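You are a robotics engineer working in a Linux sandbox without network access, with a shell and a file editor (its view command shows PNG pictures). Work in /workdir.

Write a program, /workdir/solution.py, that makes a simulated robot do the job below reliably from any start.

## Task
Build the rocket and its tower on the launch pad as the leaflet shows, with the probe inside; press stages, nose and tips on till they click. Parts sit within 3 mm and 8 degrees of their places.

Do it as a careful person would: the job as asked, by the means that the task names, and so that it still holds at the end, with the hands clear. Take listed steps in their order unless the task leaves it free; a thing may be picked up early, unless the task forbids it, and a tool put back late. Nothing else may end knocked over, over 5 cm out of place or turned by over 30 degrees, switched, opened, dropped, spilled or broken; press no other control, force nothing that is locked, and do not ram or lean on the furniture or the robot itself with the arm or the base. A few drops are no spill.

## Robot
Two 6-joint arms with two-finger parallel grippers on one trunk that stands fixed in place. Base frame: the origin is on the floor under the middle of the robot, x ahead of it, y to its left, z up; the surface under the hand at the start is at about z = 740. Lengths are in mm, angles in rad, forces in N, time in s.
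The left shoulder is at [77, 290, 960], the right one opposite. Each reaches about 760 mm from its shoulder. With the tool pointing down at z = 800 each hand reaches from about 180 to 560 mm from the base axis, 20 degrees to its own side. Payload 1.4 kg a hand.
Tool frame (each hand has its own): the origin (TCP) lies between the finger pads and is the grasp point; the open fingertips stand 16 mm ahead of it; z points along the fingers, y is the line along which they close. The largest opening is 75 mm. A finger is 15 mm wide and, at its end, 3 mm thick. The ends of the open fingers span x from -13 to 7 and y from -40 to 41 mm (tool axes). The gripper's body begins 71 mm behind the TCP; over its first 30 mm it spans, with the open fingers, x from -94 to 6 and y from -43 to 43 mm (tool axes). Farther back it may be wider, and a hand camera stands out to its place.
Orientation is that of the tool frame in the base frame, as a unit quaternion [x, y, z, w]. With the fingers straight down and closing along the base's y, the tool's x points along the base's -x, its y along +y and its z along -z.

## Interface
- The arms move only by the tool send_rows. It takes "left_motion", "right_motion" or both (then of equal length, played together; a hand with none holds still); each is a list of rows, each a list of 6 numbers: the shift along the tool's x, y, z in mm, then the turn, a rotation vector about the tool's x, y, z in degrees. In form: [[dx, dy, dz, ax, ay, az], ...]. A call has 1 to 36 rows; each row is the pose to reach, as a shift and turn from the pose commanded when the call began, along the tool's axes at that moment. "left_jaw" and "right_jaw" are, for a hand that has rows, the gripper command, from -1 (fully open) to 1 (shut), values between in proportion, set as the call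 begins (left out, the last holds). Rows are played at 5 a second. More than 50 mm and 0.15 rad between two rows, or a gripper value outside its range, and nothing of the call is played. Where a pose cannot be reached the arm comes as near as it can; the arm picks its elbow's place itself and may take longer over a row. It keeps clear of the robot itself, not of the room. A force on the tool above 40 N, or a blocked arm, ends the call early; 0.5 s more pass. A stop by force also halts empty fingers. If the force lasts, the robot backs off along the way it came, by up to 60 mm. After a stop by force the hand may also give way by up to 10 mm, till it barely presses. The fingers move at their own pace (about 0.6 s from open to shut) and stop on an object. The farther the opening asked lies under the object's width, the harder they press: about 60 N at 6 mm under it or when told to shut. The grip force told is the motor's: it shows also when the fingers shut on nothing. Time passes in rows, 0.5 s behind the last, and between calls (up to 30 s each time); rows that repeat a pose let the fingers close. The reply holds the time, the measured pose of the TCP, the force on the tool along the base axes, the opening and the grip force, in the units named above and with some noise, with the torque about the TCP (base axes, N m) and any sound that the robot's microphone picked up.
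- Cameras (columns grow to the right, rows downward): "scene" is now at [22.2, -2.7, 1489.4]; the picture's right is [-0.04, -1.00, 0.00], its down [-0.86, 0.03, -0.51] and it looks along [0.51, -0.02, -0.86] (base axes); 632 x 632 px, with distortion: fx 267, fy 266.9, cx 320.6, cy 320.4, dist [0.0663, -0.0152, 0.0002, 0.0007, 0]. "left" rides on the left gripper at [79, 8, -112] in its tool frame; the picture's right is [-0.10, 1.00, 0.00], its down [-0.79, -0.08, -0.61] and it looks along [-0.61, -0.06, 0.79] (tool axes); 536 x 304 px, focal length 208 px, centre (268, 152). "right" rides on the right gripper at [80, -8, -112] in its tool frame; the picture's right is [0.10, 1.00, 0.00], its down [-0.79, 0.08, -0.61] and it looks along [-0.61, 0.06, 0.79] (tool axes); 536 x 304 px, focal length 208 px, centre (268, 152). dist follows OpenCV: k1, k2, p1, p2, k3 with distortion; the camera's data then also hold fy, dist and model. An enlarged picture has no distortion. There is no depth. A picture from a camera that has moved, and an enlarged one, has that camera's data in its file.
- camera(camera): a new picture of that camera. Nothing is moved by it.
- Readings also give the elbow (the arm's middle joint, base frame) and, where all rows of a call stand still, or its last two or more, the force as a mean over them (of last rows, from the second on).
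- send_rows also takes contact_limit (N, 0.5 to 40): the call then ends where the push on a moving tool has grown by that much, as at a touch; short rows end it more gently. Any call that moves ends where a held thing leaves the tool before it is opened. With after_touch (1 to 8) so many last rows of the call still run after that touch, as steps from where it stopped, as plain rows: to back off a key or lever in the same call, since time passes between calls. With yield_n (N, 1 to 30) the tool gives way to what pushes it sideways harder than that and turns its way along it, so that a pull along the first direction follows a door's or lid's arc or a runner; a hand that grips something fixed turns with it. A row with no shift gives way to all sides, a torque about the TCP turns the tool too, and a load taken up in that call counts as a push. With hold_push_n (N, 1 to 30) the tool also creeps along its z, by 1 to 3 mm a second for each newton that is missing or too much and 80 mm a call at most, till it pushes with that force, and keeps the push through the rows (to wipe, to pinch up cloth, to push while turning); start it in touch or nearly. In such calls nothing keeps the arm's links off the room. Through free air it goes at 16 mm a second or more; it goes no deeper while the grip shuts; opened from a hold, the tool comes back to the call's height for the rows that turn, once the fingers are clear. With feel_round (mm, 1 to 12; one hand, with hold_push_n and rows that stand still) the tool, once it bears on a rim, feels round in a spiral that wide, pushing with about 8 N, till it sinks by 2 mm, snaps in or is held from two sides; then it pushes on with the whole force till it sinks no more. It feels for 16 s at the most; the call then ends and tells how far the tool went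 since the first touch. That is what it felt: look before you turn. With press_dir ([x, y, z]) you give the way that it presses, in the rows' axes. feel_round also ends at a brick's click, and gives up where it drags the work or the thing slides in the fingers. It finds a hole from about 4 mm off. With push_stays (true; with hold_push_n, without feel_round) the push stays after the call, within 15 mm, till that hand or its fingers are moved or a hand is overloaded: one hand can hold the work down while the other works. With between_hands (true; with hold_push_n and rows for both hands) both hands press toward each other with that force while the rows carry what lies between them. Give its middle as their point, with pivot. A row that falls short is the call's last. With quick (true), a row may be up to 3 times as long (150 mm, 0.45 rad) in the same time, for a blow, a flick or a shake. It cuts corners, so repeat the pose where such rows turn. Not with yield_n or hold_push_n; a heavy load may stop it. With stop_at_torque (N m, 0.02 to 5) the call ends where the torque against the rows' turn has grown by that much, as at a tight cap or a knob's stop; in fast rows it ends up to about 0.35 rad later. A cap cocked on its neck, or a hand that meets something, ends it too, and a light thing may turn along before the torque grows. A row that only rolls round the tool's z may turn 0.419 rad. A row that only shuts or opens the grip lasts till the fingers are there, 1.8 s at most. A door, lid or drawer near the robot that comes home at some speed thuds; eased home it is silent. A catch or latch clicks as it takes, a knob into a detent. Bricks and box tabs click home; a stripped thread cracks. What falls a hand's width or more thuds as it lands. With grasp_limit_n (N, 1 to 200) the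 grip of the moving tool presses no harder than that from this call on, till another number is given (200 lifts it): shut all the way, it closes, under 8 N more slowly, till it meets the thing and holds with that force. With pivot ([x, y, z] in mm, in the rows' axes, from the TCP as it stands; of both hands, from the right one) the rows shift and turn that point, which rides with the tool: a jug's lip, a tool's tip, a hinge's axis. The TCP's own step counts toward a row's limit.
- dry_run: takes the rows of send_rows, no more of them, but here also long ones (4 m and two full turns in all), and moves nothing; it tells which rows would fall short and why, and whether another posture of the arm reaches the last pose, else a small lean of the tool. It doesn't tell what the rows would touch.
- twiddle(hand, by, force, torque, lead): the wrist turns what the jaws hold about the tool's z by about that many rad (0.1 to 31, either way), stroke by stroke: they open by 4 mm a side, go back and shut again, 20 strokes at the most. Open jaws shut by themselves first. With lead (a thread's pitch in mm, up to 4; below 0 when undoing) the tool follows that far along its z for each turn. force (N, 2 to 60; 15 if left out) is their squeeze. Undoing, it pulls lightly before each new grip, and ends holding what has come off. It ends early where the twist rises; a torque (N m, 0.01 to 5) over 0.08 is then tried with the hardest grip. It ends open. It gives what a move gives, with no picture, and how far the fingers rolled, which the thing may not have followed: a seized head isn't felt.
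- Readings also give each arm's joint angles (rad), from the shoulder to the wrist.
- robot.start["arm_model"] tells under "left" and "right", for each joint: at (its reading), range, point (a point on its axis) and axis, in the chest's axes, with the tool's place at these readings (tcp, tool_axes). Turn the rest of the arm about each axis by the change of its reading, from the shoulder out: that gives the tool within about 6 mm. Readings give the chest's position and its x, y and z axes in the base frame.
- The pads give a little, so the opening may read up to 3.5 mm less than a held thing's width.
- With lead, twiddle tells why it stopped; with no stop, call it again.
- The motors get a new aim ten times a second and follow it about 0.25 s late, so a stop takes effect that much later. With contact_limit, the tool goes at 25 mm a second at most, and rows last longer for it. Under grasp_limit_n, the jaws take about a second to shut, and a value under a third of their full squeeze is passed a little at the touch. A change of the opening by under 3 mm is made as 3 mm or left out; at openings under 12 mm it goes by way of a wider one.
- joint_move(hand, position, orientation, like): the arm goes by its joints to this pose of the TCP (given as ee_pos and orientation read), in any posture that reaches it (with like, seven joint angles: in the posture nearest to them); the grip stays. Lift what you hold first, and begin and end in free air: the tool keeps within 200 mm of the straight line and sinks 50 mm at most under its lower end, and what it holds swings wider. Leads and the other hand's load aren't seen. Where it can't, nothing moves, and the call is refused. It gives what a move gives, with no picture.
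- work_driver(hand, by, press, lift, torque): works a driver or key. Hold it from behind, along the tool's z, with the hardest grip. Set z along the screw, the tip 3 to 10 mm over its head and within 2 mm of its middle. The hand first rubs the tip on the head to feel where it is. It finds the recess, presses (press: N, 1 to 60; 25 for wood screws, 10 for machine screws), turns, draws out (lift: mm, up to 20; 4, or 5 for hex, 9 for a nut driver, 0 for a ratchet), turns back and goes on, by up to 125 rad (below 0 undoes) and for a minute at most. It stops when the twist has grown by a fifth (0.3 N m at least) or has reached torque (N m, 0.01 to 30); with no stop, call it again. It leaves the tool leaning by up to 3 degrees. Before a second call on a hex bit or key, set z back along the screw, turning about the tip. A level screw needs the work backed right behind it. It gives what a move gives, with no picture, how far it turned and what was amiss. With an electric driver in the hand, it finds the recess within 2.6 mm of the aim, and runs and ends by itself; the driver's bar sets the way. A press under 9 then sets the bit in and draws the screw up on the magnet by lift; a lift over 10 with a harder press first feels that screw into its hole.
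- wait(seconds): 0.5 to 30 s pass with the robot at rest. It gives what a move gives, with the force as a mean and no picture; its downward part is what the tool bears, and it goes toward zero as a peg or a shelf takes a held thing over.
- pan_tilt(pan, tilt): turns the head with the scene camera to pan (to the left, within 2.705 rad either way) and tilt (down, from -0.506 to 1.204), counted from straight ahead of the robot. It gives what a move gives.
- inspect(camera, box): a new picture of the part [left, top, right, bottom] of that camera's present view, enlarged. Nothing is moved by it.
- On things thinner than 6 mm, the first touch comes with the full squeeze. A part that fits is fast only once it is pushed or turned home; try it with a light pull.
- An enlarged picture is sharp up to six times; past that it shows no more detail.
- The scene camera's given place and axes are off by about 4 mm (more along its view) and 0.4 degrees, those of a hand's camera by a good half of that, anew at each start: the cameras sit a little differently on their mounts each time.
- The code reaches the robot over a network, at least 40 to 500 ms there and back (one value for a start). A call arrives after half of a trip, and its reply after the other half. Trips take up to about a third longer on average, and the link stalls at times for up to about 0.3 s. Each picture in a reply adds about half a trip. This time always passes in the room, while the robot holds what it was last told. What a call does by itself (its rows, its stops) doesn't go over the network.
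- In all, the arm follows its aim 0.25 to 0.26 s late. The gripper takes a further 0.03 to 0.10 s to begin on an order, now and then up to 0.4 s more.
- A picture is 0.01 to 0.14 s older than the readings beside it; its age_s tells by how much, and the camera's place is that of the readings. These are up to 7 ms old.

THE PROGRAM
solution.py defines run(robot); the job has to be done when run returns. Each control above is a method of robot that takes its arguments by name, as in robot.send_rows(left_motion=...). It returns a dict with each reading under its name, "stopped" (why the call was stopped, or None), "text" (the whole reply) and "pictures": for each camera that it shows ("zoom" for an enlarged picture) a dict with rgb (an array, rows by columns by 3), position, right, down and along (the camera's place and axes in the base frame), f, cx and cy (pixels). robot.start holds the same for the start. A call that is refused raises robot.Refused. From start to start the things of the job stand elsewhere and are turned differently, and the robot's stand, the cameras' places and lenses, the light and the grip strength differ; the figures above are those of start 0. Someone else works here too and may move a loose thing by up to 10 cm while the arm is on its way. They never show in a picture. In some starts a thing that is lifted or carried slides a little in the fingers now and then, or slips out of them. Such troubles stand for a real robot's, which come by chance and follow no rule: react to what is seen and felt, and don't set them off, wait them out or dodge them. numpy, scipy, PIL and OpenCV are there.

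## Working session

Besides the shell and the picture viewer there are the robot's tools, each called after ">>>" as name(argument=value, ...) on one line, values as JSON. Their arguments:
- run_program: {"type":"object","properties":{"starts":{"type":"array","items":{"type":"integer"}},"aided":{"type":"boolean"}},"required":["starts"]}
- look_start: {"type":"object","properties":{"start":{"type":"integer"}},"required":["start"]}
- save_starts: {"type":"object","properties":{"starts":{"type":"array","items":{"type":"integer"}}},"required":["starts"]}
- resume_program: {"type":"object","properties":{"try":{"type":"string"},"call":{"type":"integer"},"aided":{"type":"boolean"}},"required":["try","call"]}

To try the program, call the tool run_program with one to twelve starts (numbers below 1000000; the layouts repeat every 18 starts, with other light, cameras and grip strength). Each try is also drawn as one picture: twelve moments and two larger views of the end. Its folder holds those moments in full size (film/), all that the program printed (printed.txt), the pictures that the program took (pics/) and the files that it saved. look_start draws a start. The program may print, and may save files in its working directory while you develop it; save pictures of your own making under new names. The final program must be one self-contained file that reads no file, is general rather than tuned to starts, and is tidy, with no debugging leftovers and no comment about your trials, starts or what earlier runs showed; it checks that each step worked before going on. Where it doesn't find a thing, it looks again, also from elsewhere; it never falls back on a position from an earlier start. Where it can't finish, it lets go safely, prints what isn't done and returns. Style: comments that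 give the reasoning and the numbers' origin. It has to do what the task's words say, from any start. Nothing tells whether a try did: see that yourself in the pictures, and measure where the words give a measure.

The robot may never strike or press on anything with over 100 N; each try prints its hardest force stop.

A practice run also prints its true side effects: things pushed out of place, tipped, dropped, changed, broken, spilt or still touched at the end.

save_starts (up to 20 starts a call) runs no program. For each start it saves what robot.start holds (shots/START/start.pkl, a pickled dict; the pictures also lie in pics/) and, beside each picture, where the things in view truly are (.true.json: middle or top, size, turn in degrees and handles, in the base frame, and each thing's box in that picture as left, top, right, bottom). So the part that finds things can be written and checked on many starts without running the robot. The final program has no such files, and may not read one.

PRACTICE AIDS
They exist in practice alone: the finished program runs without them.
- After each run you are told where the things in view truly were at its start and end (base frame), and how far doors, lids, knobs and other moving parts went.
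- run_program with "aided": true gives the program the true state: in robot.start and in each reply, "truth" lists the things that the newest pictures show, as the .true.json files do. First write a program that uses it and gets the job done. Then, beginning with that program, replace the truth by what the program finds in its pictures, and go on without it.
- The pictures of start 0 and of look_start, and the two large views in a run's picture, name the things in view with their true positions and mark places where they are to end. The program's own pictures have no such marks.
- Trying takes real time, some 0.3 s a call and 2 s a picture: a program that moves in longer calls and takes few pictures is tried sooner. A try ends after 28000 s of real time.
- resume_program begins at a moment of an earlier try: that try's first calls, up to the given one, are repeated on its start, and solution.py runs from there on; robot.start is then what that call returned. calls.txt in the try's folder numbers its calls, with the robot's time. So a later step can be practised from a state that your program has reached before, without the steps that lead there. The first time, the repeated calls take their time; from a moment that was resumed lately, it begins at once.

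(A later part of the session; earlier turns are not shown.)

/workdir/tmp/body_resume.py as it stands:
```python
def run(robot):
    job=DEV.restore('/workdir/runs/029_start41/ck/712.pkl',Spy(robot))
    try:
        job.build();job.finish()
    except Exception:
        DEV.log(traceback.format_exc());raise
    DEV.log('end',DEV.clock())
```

```bash
cd /workdir && r=$(ls -d runs/*start41 | tail -1); grep "XX" $r/log.txt | sed 's/\.0,/,/g;s/\.0\]/]/g;s/  */ /g' | cut -c4-90
```

```text
trial 1.8 -56
start [([560, -28, 830], 1), ([561, -55, 900], 1)] 21.3 [0. 0. 0. 0. 0. 0.]
pulled [([563, -24, 831], 5), ([566, -46, 901], 1)] 21.3 [ 1.27 0.33 -0.58 0.17 -0.63 0
back [([560, -27, 830], 2), ([561, -52, 901], 1)] 21.3 [ 0.2 0.2 -0.44 0.21 -0.66 -0. ]
back [([559, -29, 830], 0), ([559, -56, 901], 1)] 21.3 [-0.2 0.03 -0.07 -0.02 -0.66 0.1
RELEASED [([560, -31, 830], 2), ([560, -61, 898], 6)] 44.2 [-0.21 0.65 -1.34 0.67 -0.73
trial 1.8 -55
start [([560, -31, 830], 2), ([559, -61, 898], 6)] 21.3 [-0.14 0.45 -0.94 0.41 -0.76 0.
pulled [([562, -26, 833], 3), ([564, -51, 903], 3)] 21.3 [ 1.46 0.22 -0.42 0.02 -2.02 0
back [([561, -27, 831], 2), ([564, -52, 903], 3)] 21.3 [ 1.09 -0.06 0.13 -0.21 -2.12 0.
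back [([561, -28, 830], 1), ([562, -54, 902], 3)] 21.3 [ 0.82 0.01 -0.07 -0.11 -2.16 0.
RELEASED [([560, -29, 830], 0), ([561, -57, 898], 5)] 44.2 [ 0.77 0.31 -0.7 0.26 -2.11 
tipped [([558, -32, 831], 3), ([555, -61, 899], 4)] 21.3 [-0.4 0.46 -0.96 0.41 -2.21 -0
trial 1.8 -53
start [([558, -31, 830], 2), ([556, -61, 898], 6)] 21.3 [ 0.08 1.13 -2.4 1.14 -2.1 -0.0
pulled [([561, -26, 833], 3), ([562, -50, 903], 2)] 21.3 [ 1.61 0.71 -1.43 0.53 -3.46 0
back [([560, -26, 830], 3), ([562, -50, 903], 2)] 21.3 [ 1.26 0.46 -1.05 0.43 -3.56 0.0
back [([560, -27, 830], 2), ([560, -52, 903], 2)] 21.3 [ 1.01 0.22 -0.52 0.11 -3.59 0.0
RELEASED [([560, -31, 830], 2), ([560, -61, 898], 7)] 44.2 [ 0.97 0.7 -1.5 0.63 -3.6 0.
trial 1.8 -50
start [([560, -29, 830], 0), ([560, -57, 898], 5)] 0.0 [ 0.06 0.95 -2.06 0.9 -3.9 -0.08
pulled [([560, -29, 830], 0), ([560, -57, 898], 4)] 0.0 [ 2.1 0.76 -1.63 0.53 -3.8 0.02
back [([560, -31, 830], 2), ([560, -61, 898], 6)] 0.0 [ 3.06 0.6 -1.3 0.31 -3.76 0.09]
back [([560, -31, 830], 2), ([560, -61, 898], 6)] 0.0 [ 4.46 0.35 -0.75 -0.06 -3.77 0.2
RELEASED [([560, -31, 830], 2), ([560, -61, 898], 6)] 44.5 [ 4.46 0.96 -2.02 0.65 -3.79
trial 1.8 None
start [([560, -31, 830], 2), ([560, -61, 898], 6)] 0.0 [ 0.04 0.98 -2.19 0.91 -3.94 -0.
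pulled [([560, -31, 830], 2), ([560, -61, 898], 6)] 0.0 [ 2.5 0.67 -1.51 0.42 -3.78 0.0
RELEASED [([560, -31, 830], 2), ([560, -61, 898], 6)] 43.7 [ 2.5 0.79 -1.75 0.54 -3.79 
trial None -56
start [([560, -31, 830], 2), ([560, -61, 898], 6)] 0.0 [ 0.07 0.6 -1.43 0.53 -3.91 -0.0
back [([560, -31, 830], 2), ([560, -61, 898], 6)] 0.0 [ 0.81 0.37 -0.95 0.21 -3.91 -0. 
back [([560, -30, 830], 1), ([560, -59, 898], 5)] 0.0 [ 1.55 0.47 -1.08 0.22 -3.87 0.03
RELEASED [([560, -31, 830], 2), ([560, -61, 898], 6)] 44.5 [ 1.54 0.47 -1.07 0.22 -3.87
trial None -53
start [([563, -31, 831], 3), ([566, -61, 898], 7)] 0.0 [ 0.06 -0.09 0.17 -0.4 -4.11 -0.
back [([566, -29, 831], 5), ([571, -57, 899], 6)] 0.0 [ 1.2 -0.16 0.37 -0.55 -4.02 -0.0
back [([567, -29, 831], 6), ([574, -56, 899], 6)] 0.0 [ 1.75 0.3 -0.51 -0.09 -4.01 -0.0
RELEASED [([577, -29, 832], 14), ([593, -57, 899], 14)] 43.4 [ 1.74 0.32 -0.58 0.36 -4.
tipped [([640, -15, 765], 102), ([709, -13, 746], 180)] 0.0 [-0.57 0.29 -0.65 0.54 -4.8
trial 1.8 -57
start [([640, -15, 765], 102), ([709, -13, 746], 180)] 0.0 [ 0.14 0.46 -0.92 0.65 -4.78
pulled [([640, -15, 765], 102), ([709, -13, 746], 180)] 0.0 [-3.01 -0.05 0. 0.31 -4.93 
back [([640, -15, 765], 102), ([709, -13, 746], 180)] 0.0 [-8. -0.47 0.64 0.24 -4.99 -0
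back [([640, -15, 765], 102), ([709, -13, 746], 180)] 0.0 [-12.93 -1. 1.58 -0.03 -5.19 
RELEASED [([640, -15, 765], 102), ([709, -13, 746], 180)] 44.5 [-12.98 -0.98 1.54 -0.01
tipped [([640, -15, 765], 102), ([709, -13, 746], 180)] 0.0 [-0.43 -0.49 1.47 -0.17 -4.
trial 1.2 -56
start [([640, -15, 765], 102), ([709, -13, 746], 180)] 0.0 [ 0.09 0.21 0.07 0.5 -4.74 -
pulled [([640, -15, 765], 102), ([709, -13, 746], 180)] 0.0 [-3.64 -0.25 0.88 0.24 -4.9
back [([640, -15, 765], 102), ([709, -13, 746], 180)] 0.0 [-8.46 -0.61 1.37 0.3 -5.02 -
back [([640, -15, 765], 102), ([709, -13, 746], 180)] 0.0 [-13.25 -1.12 2.29 0.02 -5.22
RELEASED [([640, -15, 765], 102), ([709, -13, 746], 180)] 44.5 [-13.3 -1.24 2.54 -0.12 
tipped [([640, -15, 765], 102), ([709, -13, 746], 180)] 0.0 [-0.38 -0.98 3.16 -0.56 -4.
trial 2.2 -55
start [([640, -15, 765], 102), ([709, -13, 746], 180)] 0.0 [ 0.05 -0.67 2.83 -0.43 -4.7
pulled [([640, -15, 765], 102), ([709, -13, 746], 180)] 0.0 [-2.63 -0.8 3.04 -0.44 -4.9
back [([640, -15, 765], 102), ([709, -13, 746], 180)] 0.0 [-7.36 -0.93 3.14 -0.21 -5.05
back [([640, -15, 765], 102), ([709, -13, 746], 180)] 0.0 [-12.04 -1.35 3.77 -0.26 -5.1
RELEASED [([640, -15, 765], 102), ([709, -13, 746], 180)] 44.2 [-12.11 -1.68 4.46 -0.68
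tipped [([640, -15, 765], 102), ([709, -13, 746], 180)] 0.0 [-0.4 -1.06 3.86 -0.58 -4.8
```

```bash
cd /workdir; ls; wc -l src/*.py hooks.py body.py; cat mk2.sh; cat body.py; cat resume.sh; ls runs | tail -8
```

```text
__pycache__
bak
body.py
boxfit.py
bundle.py
dev.py
dims.py
ed.py
exp1.py
exp2.py
exp3.py
exp4.py
exp5.py
exp6.py
hooks.py
kin.py
kin_test.py
lib.py
m.py
mk.sh
mk2.sh
mont.py
pics
plot.py
pv.py
replay.py
resume.sh
runs
sc.py
shots
solution.py
src
start0
t1.py
t10.py
t11.py
t2.py
t20.py
t21.py
t22.py
t23.py
t24.py
t25.py
t26.py
t27.py
t28.py
t29.py
t3.py
t30.py
t31.py
t32.py
t33.py
t34.py
t35.py
t36.py
t37.py
t38.py
t39.py
t4.py
t40.py
t41.py
t5.py
t6.py
t7.py
t8.py
t9.py
tiles
tj.py
tmp
tools.py
tr.py
truth.py
turnfit.py
v.sh
    77 src/p0_head.py
   162 src/p1_shapes.py
   119 src/p2_kinematics.py
   162 src/p3_edges.py
   193 src/p4_parts.py
   178 src/p5_belief.py
   303 src/p6_arm.py
   210 src/p7_plan.py
   211 src/p8_find.py
   281 src/p8b_scene.py
   540 src/p9_job.py
    71 hooks.py
     7 body.py
  2514 total
#!/bin/bash
cd /workdir; cat src/p*.py hooks.py $1 > solution.py; python3 -m py_compile solution.py
def run(robot):
    job=Job(Spy(robot))
    try:
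        job.prepare();job.build();job.finish()
    except Exception:
        DEV.log(traceback.format_exc());raise
    DEV.log('end',DEV.clock())
#!/bin/bash
# resume.sh RUN CALL : builds a solution.py that goes on from that checkpoint
cat > tmp/body_resume.py <<F
def run(robot):
    job=DEV.restore('/workdir/runs/$1/ck/$2.pkl',Spy(robot))
    try:
        job.build();job.finish()
    except Exception:
        DEV.log(traceback.format_exc());raise
    DEV.log('end',DEV.clock())
F
./mk2.sh tmp/body_resume.py
029_start41
029_start47
029_start49
029_start53
030_start41
031_start41
032_start41
033_start41
```

```bash
cd /workdir; cp -r src bak/src_h; cat src/p9_job.py | head -520
```

```text
# ---------------------------------------------------------------------------
# Fitting a part into its seat
# ---------------------------------------------------------------------------

IN_HAND = spread((0.7, 1.5, 0.7), 1.0)          # just after the grip, along the tool's axes
IN_SEAT = spread((0.5, 0.5, 1.0), (0.25, 0.25, 0.4))    # the seats have about 0.3 mm of play
SWAY = spread((2.5, 2.5, 0.5), 0.2)     # the tower is loose in its socket, and leans toward its arm by up to 5 degrees
HOME = 1.5      # mm over its place up to which a part counts as seated: half of what the task allows


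class Fitting:
    """Brings the part in a hand to `place` in the frame of `host`, or to `short` mm over it."""

    def __init__(self, scene, arm, host, place, short):
        self.scene, self.arm, self.host, self.place, self.short = scene, arm, host, place, short
        self.body, self.kind = arm.held, arm.held.kind
        self.foot = np.array([3.0 if self.kind is FIN else 0, 0, 0])    # the middle of what enters the seat
        self.clicks, self.hold = arm.clicks, arm.held.T
        self.both_cameras = self.kind is TOWER_ARM      # the hand sees it end-on, the head from the side

    def seat(self):
        return self.host.world() @ self.place

    def tool_at(self, height):
        return self.seat() @ shift(0, 0, height) @ inverse(self.body.T)

    def offset(self):
        return apply(inverse(self.seat()) @ self.body.world(), self.foot) - self.foot

    def level(self):
        return self.offset()[2]

    def entered(self):
        """Within 7 mm sideways a part that misses its seat stands on it. A tip grips its stud from
        2 mm down, and gets no farther till it is pressed."""
        return (self.level() < (self.kind.depth - 1 if self.kind.clicks else 0.7 * self.kind.depth)
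                and np.linalg.norm(self.offset()[:2]) < 7)

    def look(self):
        """Measures the part and the seat in one picture: what is wrong with the arm then drops out."""
        scene, arm = self.scene, self.arm
        scene.check_hold(arm)
        below = apply(self.seat(), self.kind.shape.corners - [0, 0, 25])
        points = np.vstack([scene.outline(self.body), below[below[:, 2] > TABLE_Z]])
        self.body.loosen(0.1 * IN_HAND, inverse(self.body.T) @ shift(*PINCH))
        if self.both_cameras:
            self.compare(scene.head_picture(points), scene.head)
        return self.compare(scene.picture(arm, points), arm.camera)

    def compare(self, picture, camera):
        built = [body for body in self.scene.bodies() if body.built]
        self.scene.orient(picture, camera, [body for body in built if body.kind is not TOWER], spread(0.1, 0.4))
        return self.body in self.scene.observe(picture, camera, built + [self.body])

    def check_grip(self):
        """With the part slid in the fingers, the hand may not fit in beside the seat any more."""
        if np.linalg.norm(twist_of(shift(*-PINCH) @ self.body.T @ inverse(self.hold) @ shift(*PINCH)) / spread(5, 3)) > 1:
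            raise Mishap(f'the {self.kind.name} has slid in the fingers')

    def note(self, what):  # dev
        DEV.log('   ', what, self.offset(), twist_of(inverse(self.seat()) @ self.body.world())[:3] / DEG, 'F', DEV.force(self.arm))  # dev

    def unsettle_host(self):
        if self.host.kind is TOWER:
            self.scene.right_tower(self.host)
        for body in self.host.line()[:-1]:
            body.loosen(0.4 * IN_SEAT)

    def approach(self):
        self.unsettle_host()
        self.host.doubts = 0
        self.scene.travel(self.arm, self.arm.joints_above(self.tool_at(self.kind.depth + 4), 18))
        self.scene.look_round(self.arm)
        if not self.look():
            self.arm.sound = False
            raise Setback(f'the {self.kind.name} does not show in the hand')
        if self.host.doubts > 1:
            raise Mishap(f'the {self.host.kind.name} is not as it was left')
        self.check_grip()

    def align(self, aside):
        """Hovers 5 mm over the seat, such that the shoulder alone can lower the part onto it, `aside` of its
        middle: one joint moves far more truly than six. Gives the shoulder's turn for that."""
        arm, depth = self.arm, self.kind.depth
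        arm.line_to(shift(*aside) @ self.tool_at(depth + 6), 8.0)
        looked = False
        for k in range(18):
            miss, J = arm.miss(shift(*aside) @ self.tool_at(depth), apply(self.body.T, self.foot))
            gap, drop = -miss[5], J[:, 1] / -J[5, 1]
            # The chamfers take in about 1 mm; what the joints cannot do at once is asked for less and less.
            allowed = spread((1.0, 1.0, 30 if self.kind.round else 1.2), 0.45) * (1 + 0.08 * k)
            weigh = (np.eye(6) + np.outer(drop, np.eye(6)[5])) / allowed[:, None]
            weigh[5, 5] = 1 / 4
            DEV.log('    hover', ((miss - gap * drop) / spread(1, 1))[:5], gap, looked)  # dev
            if gap < 1.5:
                arm.follow([arm.q + np.eye(6)[1] * (5 - gap) / J[5, 1]], 4.0)
                looked = False
            elif k > 0 and not arm.nudge(miss - 5 * drop, J, weigh):
                looked = False
            elif looked and k > 0:
                break
            else:
                self.look()
                looked = True
        self.check_grip()
        if np.linalg.norm((miss - gap * drop)[3:]) > 4:
            raise Setback(f'the {self.kind.name} does not come over its seat')
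        return (max(gap, 0) + 3) / -J[5, 1]

    def push(self, q, force, jab=False):
        return self.arm.push(q, -force * self.seat()[:3, 2], apply(self.body.T, self.foot), jab)

    def joints_toward(self, height):
        """The joints for another level, with the part left where the seat has guided it sideways."""
        change = self.arm.joints_for(self.tool_at(height)) - self.arm.joints_for(self.tool_at(self.level()))
        return self.arm.q + np.nan_to_num(change)

    def slide(self, forces):
        """Pushes the part down 6 mm at a time, with the next force whenever it has stuck."""
        forces = list(forces)
        while forces and (level := self.level()) > self.short + 0.7:
            self.push(self.joints_toward(max(level - 6, self.short - 1)), forces[0])
            self.note('slide %d' % forces[0])  # dev
            if level - self.level() < 1.5:
                forces.pop(0)
        self.push(self.arm.q, 1.5)
        self.arm.loosen(0.15 * DEG)
        if self.host.kind is TOWER:
            self.host.loosen(0.5 * SWAY)
        self.look()
        self.note('slid')  # dev

    def enter(self):
        """The hand's camera judges distance least well. So later tries begin a little farther or nearer,
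        and the head looks on too."""
        away = unit((self.seat() - self.arm.camera.world())[:3, 3] * [1, 1, 0])
        for k, aside in enumerate((0, 0, 1.3, -1.3, 2.6, -2.6)):
            turn = self.align(aside * away)
            self.arm.follow([self.arm.q + np.eye(6)[1] * turn], 4.0, free=False)
            self.note('landed')  # dev
            self.slide((4, 6, 8, 11))
            if self.kind.clicks and k == 3 and not self.entered():
                self.slide((16, 22))
            if self.entered() or self.arm.clicks > self.clicks:
                return
            self.body.loosen(0.5 * IN_HAND, inverse(self.body.T) @ shift(*PINCH))
            self.arm.line_to(shift(0, 0, 7) @ self.arm.world(), 8.0)
            self.unsettle_host()
            self.both_cameras = True
            self.look()
        self.arm.line_to(self.tool_at(self.kind.depth + 15))
        self.arm.sound = False
        raise Setback(f'the {self.kind.name} does not go in')

    def press(self, regripped):
        """Ever harder till the click. A stretched arm counts as blocked once it has pushed with about 28 N
        for 0.4 s: what is needed beyond that is given in short jabs. A hand that lies nearly level is
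        blocked by half as much: it only sets the part on, to be taken again from above."""
        arm, q, blocked = self.arm, self.joints_toward(-1), False
        most = 28 / strain(arm.q[None], apply(inverse(arm.base), self.seat()[:3, 3]))[0] ** 0.25
        for force in (12, 16, 20, 24, 28, 33, 38, 43) if regripped or most > 18 else (0.75 * most,):
            if blocked and arm.clicks == self.clicks:
                self.push(q, min(18, 0.75 * most))
            if arm.clicks == self.clicks:
                blocked |= not self.push(q, force, jab=blocked)
                self.note('press %d' % force)  # dev
        self.push(arm.q, 1.5)
        arm.loosen(0.2 * DEG)

    def run(self):
        scene, arm, body = self.scene, self.arm, self.body
        try:
            if not (regripped := self.entered()):
                self.approach()
                self.enter()
            if self.kind.clicks:
                self.press(regripped)
            elif self.level() > self.short + HOME:
                self.slide((8, 12, 16))
        finally:
            body.clicked |= arm.clicks > self.clicks
        # What is let go short of its place may slide on.
        level = 0 if body.clicked else max(self.level(), 0)
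        self.push(arm.q, 0)
        body.put(self.host, self.place @ shift(0, 0, level / 3), spread((1, 1, 2), (0.6, 0.6, 1.5 + level / 2)))
        if body.kind is TOWER_ARM:
            # Its hub is loose on the post, and its weight tips it by 4 degrees about the hub's edge.
            body.T = body.T @ shift(11, 0, 0) @ rot(1, 3 * DEG) @ shift(-11, 0, 0)
            self.host.loosen(SWAY)
        scene.release(arm)
        self.note('left')  # dev


# ---------------------------------------------------------------------------
# The job
# ---------------------------------------------------------------------------

Route = collections.namedtuple('Route', 'cost body arm grip width sound target turn short')


class Job(Scene):
    MOVES_A_STEP = 24       # picks, put-downs and setbacks after which a step is given up

    def __init__(self, robot):
        super().__init__(robot)
        self.placed = [None] * len(STEPS)
        self.pad.built = True
        self.troubles, self.attempt = [], None
        self.moves = collections.Counter()

    # -- the leaflet --

    def open_steps(self):
        return [step for step, body in enumerate(self.placed) if not (body and body.built)]

    def host(self, step):
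        return self.pad if STEPS[step][1] is None else self.placed[STEPS[step][1]]

    def goal(self, step):
        _, below, place = STEPS[step]
        return (self.pad.world() if below is None else self.goal(below)) @ place

    def right_tower(self, tower):
        """Without its arm, the tower stands about upright again."""
        tower.put(self.pad, STEPS[self.placed.index(tower)][2], 0.5 * SWAY)

    def loose(self):
        return [body for body in self.bodies() if not body.built and body.kind is not RACK]

    def room_at(self, step, body):
        """The room when a step has come: earlier parts are in their places then, and gone from the table."""
        to_do = self.open_steps()
        gone = {STEPS[k][0] for k in to_do if k < step} - {STEPS[step][0]}
        others = [b for b in self.bodies() if b is not body and b.kind not in gone and not (b.built and b.parent)]
        return np.vstack([b.kind.room(b.world()) for b in others] + [self.clutter]
                         + [kind.room(self.goal(k)) for k, (kind, _, _) in enumerate(STEPS) if k < step or k not in to_do])

    # -- choosing --

    def route(self, body, step, detours=True):
        """The next leg on the cheapest way of a body to its seat in a step."""
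        kind, room, later = body.kind, self.room(body), self.room_at(step, body)
        held = isinstance(body.parent, Arm)
        router = Router(self.arms, kind, self.troubles, body if held else None)
        start = router.hand(body.parent) if held else router.station(body.world(), room)
        target = end = router.seat(self.goal(step), later)
        now = step == self.open_steps()[0]
        cost = best_move(start, end)[0] if now else np.inf
        if detours and cost > 2 * MOVE_COST and np.isfinite(start.cost.min()):
            lying = [rest for rest in kind.rests[1:] if abs(rest[2, 2] - body.world()[2, 2]) < 0.09][:2]
            stations = router.between(self.spots, np.vstack([room, later]), lying)
            if kind is TOWER_ARM and now:
                # On the tower but turned wrongly, it can be taken flatter than from the table.
                turned = [router.seat(end.T @ Q, room) for Q in QUARTERS[1:]]
                stations += [station._replace(cost=station.cost + MOVE_COST) for station in turned]
            around, first = best_detour(start, end, stations)
            if around < cost:
                cost, target = around, first
        i, g = best_move(start, target)[1]
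        grip = router.grips[g] if held else kind.alike[start.turn[i, g]] @ router.grips[g]
        return Route(cost, body, self.arms[i], grip, router.widths[g], router.sound[g], target,
                     kind.alike[target.turn[i, g]], target.short[i, g])

    def last_step_for(self, body):
        return [step for step in self.open_steps() if STEPS[step][0] is body.kind][-1]

    def graspable(self, body, room):
        return np.isfinite(Router(self.arms, body.kind).station(body.world(), room).cost.min())

    def make_way(self, body):
        """A route that takes off a neighbour which keeps the hand from a body; None if there is none."""
        if self.graspable(body, self.room(body)):
            return None
        for other in sorted(self.loose(), key=lambda b: np.linalg.norm((b.world() - body.world())[:2, 3]))[1:7]:
            if other.kind is not body.kind and self.graspable(body, self.room(body, other)):
                route = self.route(other, self.last_step_for(other))
                if np.isfinite(route.cost):
                    return route

    def choose(self, step):
        """First comes any part that the growing rocket would put out of reach, then the part of this step."""
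        for body in self.loose():
            if body.kind not in (FIN, STEPS[step][0]):
                later = self.last_step_for(body)
                if not self.graspable(body, self.room_at(later, body)):
                    route = self.route(body, later)
                    if route := route if np.isfinite(route.cost) else self.make_way(body):
                        return route
        options = [body for body in self.loose() if body.kind is STEPS[step][0]]
        # One that is in this seat already is finished first.
        options = [body for body in options if self.in_seat(body, step)] or options
        routes = [self.route(body, step, detours=False) for body in options]
        if min((route.cost for route in routes), default=0) > 2 * MOVE_COST:
            routes = [self.route(body, step) for body in options]
        routes = [route for route in routes if np.isfinite(route.cost)] or filter(None, map(self.make_way, options))
        return min(routes, key=lambda route: route.cost, default=None)

    def in_seat(self, body, step, level=None):
        """Is it in this step's seat, and not over `level` mm short of home (or else: at all entered)?"""
        seat = self.host(step).world() @ STEPS[step][2]
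        off = inverse(seat) @ body.kind.nearest(body.world(), seat)
        return (np.linalg.norm(off[:2, 3]) < 3 and off[2, 3] < (level or body.kind.depth - 1)
                and np.linalg.norm(twist_of(off)[:3]) < 8 * DEG)

    def accept(self, step):
        """Ticks a step off if its part has been seen at home, having clicked where it should. One that
        will go no farther in try after try may be nearly the task's 3 mm short."""
        level = min(HOME + 0.15 * self.moves[step], 2.8)
        for body in self.loose():
            if (body.kind is STEPS[step][0] and body.parent is self.host(step) and not body.doubts
                    and body.clicked >= body.kind.clicks and self.in_seat(body, step, level)):
                body.relabel(inverse(body.T) @ body.kind.nearest(body.T, STEPS[step][2]))
                body.settle(STEPS[step][2], IN_SEAT * (1, 1, 10 if body.kind.round else 1, 1, 1, 1))
                body.built, self.placed[step] = True, body
                return True
        return False

    # -- handling --

    def opening(self, tool, width, body):
        """As wide round a part as the neighbours allow, up to 13 mm a side."""
        room = self.room(body)
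        gap = next((gap for gap in (13, 10, 7.5, 6) if np.isfinite(hand_cost(tool[None], width + 2 * gap + 2, room)[0])),
                   FINGER_GAP - 0.5)
        return min(width + 2 * gap, FULL_OPENING)

    def over(self, tool, body):
        """How far the tool has to rise for the fingertips to be over a body."""
        return self.outline(body)[:, 2].max() - apply(tool, PINCH)[2] + 10

    def check_hold(self, arm):
        """Shut on nothing, the fingers read about 0; the thinnest part, a fin, reads 3 mm. After
        a slip they may have caught the part's top where it landed."""
        body = arm.held
        if body and (arm.slipped or arm.opening < 1.5):
            self.lose(arm)
            raise Mishap(f'the {body.kind.name} is not in the hand')
        if body and abs(arm.opening - arm.width) > 2.5:
            arm.sound = False

    def lose(self, arm):
        body, arm.held, arm.slipped = arm.held, None, False
        self.rest(body, body.world(), ON_TABLE)
        body.lost = True
        arm.grip(arm.width + 2 * FINGER_GAP)

    def pick(self, route, lift):
        arm, body, G = route.arm, route.body, route.grip
        tool = body.world() @ G
        self.travel(arm, arm.joints_above(tool, self.over(tool, body) + 15),
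                    **arm.jaw(self.opening(tool, route.width, body)))
        for _ in range(3):
            if body not in self.look_round(arm) and not self.look_at(arm, body):
                body.doubts = 2
                raise Mishap(f'the {body.kind.name} is not where it was')
            if np.linalg.norm(twist_of(inverse(tool) @ body.world() @ G) / spread(8, 20)) > 1:
                return      # so far from where it was thought to be, it may need another grip
            # The fingers come straight down on either side of it.
            miss, _ = arm.miss(body.world() @ G, PINCH)
            if (aside := np.linalg.norm(miss[3:5])) > 2.5:
                arm.line_to(shift(0, 0, -miss[5]) @ body.world() @ G)
            if aside < 7:
                break
        arm.line_to(shift(0, 0, 1.5) @ body.world() @ G)
        if not self.look_at(arm, body) and body.doubts:
            body.doubts = 2
            raise Setback(f'the {body.kind.name} is not between the fingers')
        axes = (body.world() @ G)[:3, :3].T
        weigh = np.zeros((7, 6))
        weigh[:3, :3], weigh[3:6, 3:], weigh[6, 5] = axes / (np.c_[2, 3, 2].T * DEG), axes / np.c_[3, 1.5, 3].T, 1 / 1.5
        for k in range(6):
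            miss, J = arm.miss(body.world() @ G, PINCH)
            if arm.nudge(miss, J, weigh / (1 + 0.1 * k)):
                break
        arm.grip(0)
        DEV.log('  gripped', arm.opening, 'after', k, miss / spread(1, 1))  # dev
        if parent := body.parent:
            self.unsettle(parent, 0.3 * ON_TABLE if body.kind is FIN else IN_SEAT)
        # The pads centre the part and square it up; its place and turn in their plane stay as they were.
        pinch = shift(*PINCH)
        off = twist_of(inverse(arm.world() @ pinch) @ body.world() @ G @ pinch) * [0, 1, 0, 1, 0, 1]
        body.put(arm, pinch @ small_pose(off) @ inverse(G @ pinch), IN_HAND, G @ pinch)
        if not route.sound:
            body.loosen(spread((2, 2, 15 * (not body.kind.round)), 2), shift(*apply(G, PINCH)))
        arm.held, arm.sound, arm.width = body, route.sound, route.width - 1     # the pads give by 1 mm
        self.check_hold(arm)
        if lift:
            body.clicked = False
            arm.line_to(shift(0, 0, 25) @ arm.world(), 10.0)
            if body.kind is TOWER_ARM and parent:
                self.right_tower(parent)
            self.check_hold(arm)
            before = body.T  # dev
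            arm.sound &= self.look_at(arm, body)
            DEV.log('  lifted', arm.sound, twist_of(inverse(before @ G @ pinch) @ body.T @ G @ pinch) / spread(1, 1), arm.opening)  # dev

    def release(self, arm):
        """Opens the hand, lifts it off the part and checks that the part has stayed."""
        body, arm.held = arm.held, None
        arm.grip(self.opening(arm.world(), arm.opening + 1, body))
        arm.line_to(shift(0, 0, self.over(arm.world(), body) + 12) @ arm.world(), 10.0)
        if not self.look_at(arm, body) and not self.look_for(body):
            body.doubts = 2
            raise Setback(f'the {body.kind.name} is not where it was let go')

    def put_down(self, arm, T):
        body = arm.held
        self.travel(arm, arm.joints_above(T @ inverse(body.T), 30))
        self.check_hold(arm)
        self.look_round(arm)
        self.look_at(arm, body)
        arm.line_to(shift(0, 0, 7) @ T @ inverse(body.T), 10.0)
        # The joints' springs turn the 4 mm too many into a push of a newton or two.
        arm.line_to(shift(0, 0, -4) @ T @ inverse(body.T), 4.0, free=False)
        now = body.world()
        DEV.log('  put down', twist_of(inverse(T) @ now) / spread(1, 1), DEV.force(arm))  # dev
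        arm.push(arm.q, np.zeros(3), PINCH)
        self.rest(body, shift(*(now - T)[:2, 3], 0) @ T, ON_TABLE)
        self.release(arm)

    def lay_down(self, arm):
        """For a hold that is good for nothing: lowers it on a free spot till the hand sinks no more."""
        body, room = arm.held, self.room(arm.held)
        spots = self.spots[np.argsort(np.linalg.norm(self.spots - arm.world()[:3, 3], axis=1)
                                      - 5 * np.minimum(distances(self.spots, room), 130))]
        for spot in spots:
            T = on_table(*spot[:2], np.arctan2(*(spot - arm.base[:3, 3])[1::-1])) @ rot(1, -20 * DEG) @ TOOL_DOWN
            if all(np.isfinite(posture_cost(arm.joints_for(shift(0, 0, up) @ T))) for up in (20, 120)):
                self.travel(arm, arm.joints_above(T, 120))
                break
        for _ in range(25):
            height = arm.world()[2, 3]
            arm.line_to(shift(0, 0, -8) @ arm.world(), 4.0, free=False)
            if arm.world()[2, 3] > min(height - 3, height * (height > TABLE_Z + 30)):
                break
        self.lose(arm)
        raise Mishap(f'the {body.kind.name} has been laid down unseen')

    def advance(self, step):
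        """One move toward a step: a pick, a put-down or the fitting."""
        for body in self.bodies():
            if body.parent is None and body is not self.pad:
                self.unsettle(body, 0.12 * ON_TABLE)
        holder = next((arm for arm in self.arms if arm.held), None)
        if holder:
            self.check_hold(holder)
            body = holder.held
            route = self.route(body, step if body.kind is STEPS[step][0] else self.last_step_for(body))
        else:
            route = self.choose(step)
        if holder and (np.isinf(route.cost) or body.doubts > 3):
            self.lay_down(holder)
        if route is None or np.isinf(route.cost):
            self.moves[step] += 4       # so that this is tried a few times only
            raise Setback(f'no way is found to fit the {STEPS[step][0].name}')
        arm, body = route.arm, route.body
        self.attempt = arm, (route.target.T @ route.turn if holder else body.world()) @ route.grip
        tool = self.attempt[1]  # dev
        DEV.log('== step', step, 'deliver' if holder else 'pick', body.kind.name, arm.name, 'cost', route.cost, 'lean', round(np.degrees(np.arctan2(-tool[2, 0], -tool[2, 2]))), 'at', tool[:3, 3].round(), 'seat' if route.target.seat else 'table', 'short', route.short, 't', DEV.clock(), 'call', DEV.calls)  # dev
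        if not holder:
            self.pick(route, lift=not (route.target.seat and self.in_seat(body, step)))
        elif route.target.seat:
            body.relabel(inverse(route.turn))
            place = STEPS[step][2] @ inverse(self.goal(step)) @ route.target.T
            Fitting(self, arm, self.host(step), place, route.short).run()
        else:
            self.put_down(arm, route.target.T @ route.turn)

    def recheck(self, body):
        """Looks again at a part that should be in a seat. If it is not home there, its step is open again."""
        body.loosen(JOLTED)
        body.built = False
        body.doubts = 0 if self.look_for(body) else 2
        if body in self.placed:
            self.accept(self.placed.index(body))

    def seek_in_seat(self, step, within):
        """A part that was last seen `within` so many mm of the step's seat may have dropped into it."""
        kind, _, place = STEPS[step]
        for body in self.unsure():
            if body.kind is kind and np.linalg.norm((body.world() - self.goal(step))[:2, 3]) < within:
                if kind is TOWER_ARM:
                    place = min((place @ Q for Q in QUARTERS), key=lambda T: np.linalg.norm(self.host(step).world() @ T - body.world()))
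                body.put(self.host(step), place @ shift(0, 0, kind.depth / 3), spread(0, (0, 0, kind.depth / 3)))
                body.lost = False
                self.recheck(body)
                body.lost = body.doubts > 0
                return

    def recover(self, step):
        """Lifts the hands, and finds what is lost or in doubt: from the hand, from the head, from all round."""
        away = [arm for arm in self.arms if np.abs(arm.q - arm.park).max() > 0.1]
        for arm in away:
            self.check_hold(arm)
            arm.line_to(shift(0, 0, np.clip(TABLE_Z + 280 - arm.world()[2, 3], 0, 50)) @ arm.world(), 10.0)
            self.check_hold(arm)
        self.seek_in_seat(step, 15)
        for arm in away:
            self.glance(arm)
        if self.unsure():
            self.survey()
            self.search()
        host = self.host(step)
        if host.doubts > 1 and host is not self.pad:
            self.recheck(host)
        self.seek_in_seat(step, np.inf)

    def prepare(self):
        self.survey()
        if self.pad.lost:
            self.search()
        for arm in self.arms:
            self.calibrate(arm)

    def build(self):
        shaken = bool(self.unsure())
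        while (steps := self.open_steps()) and self.moves[step := steps[0]] < self.MOVES_A_STEP:
            try:
                self.attempt = None
                if shaken:
```

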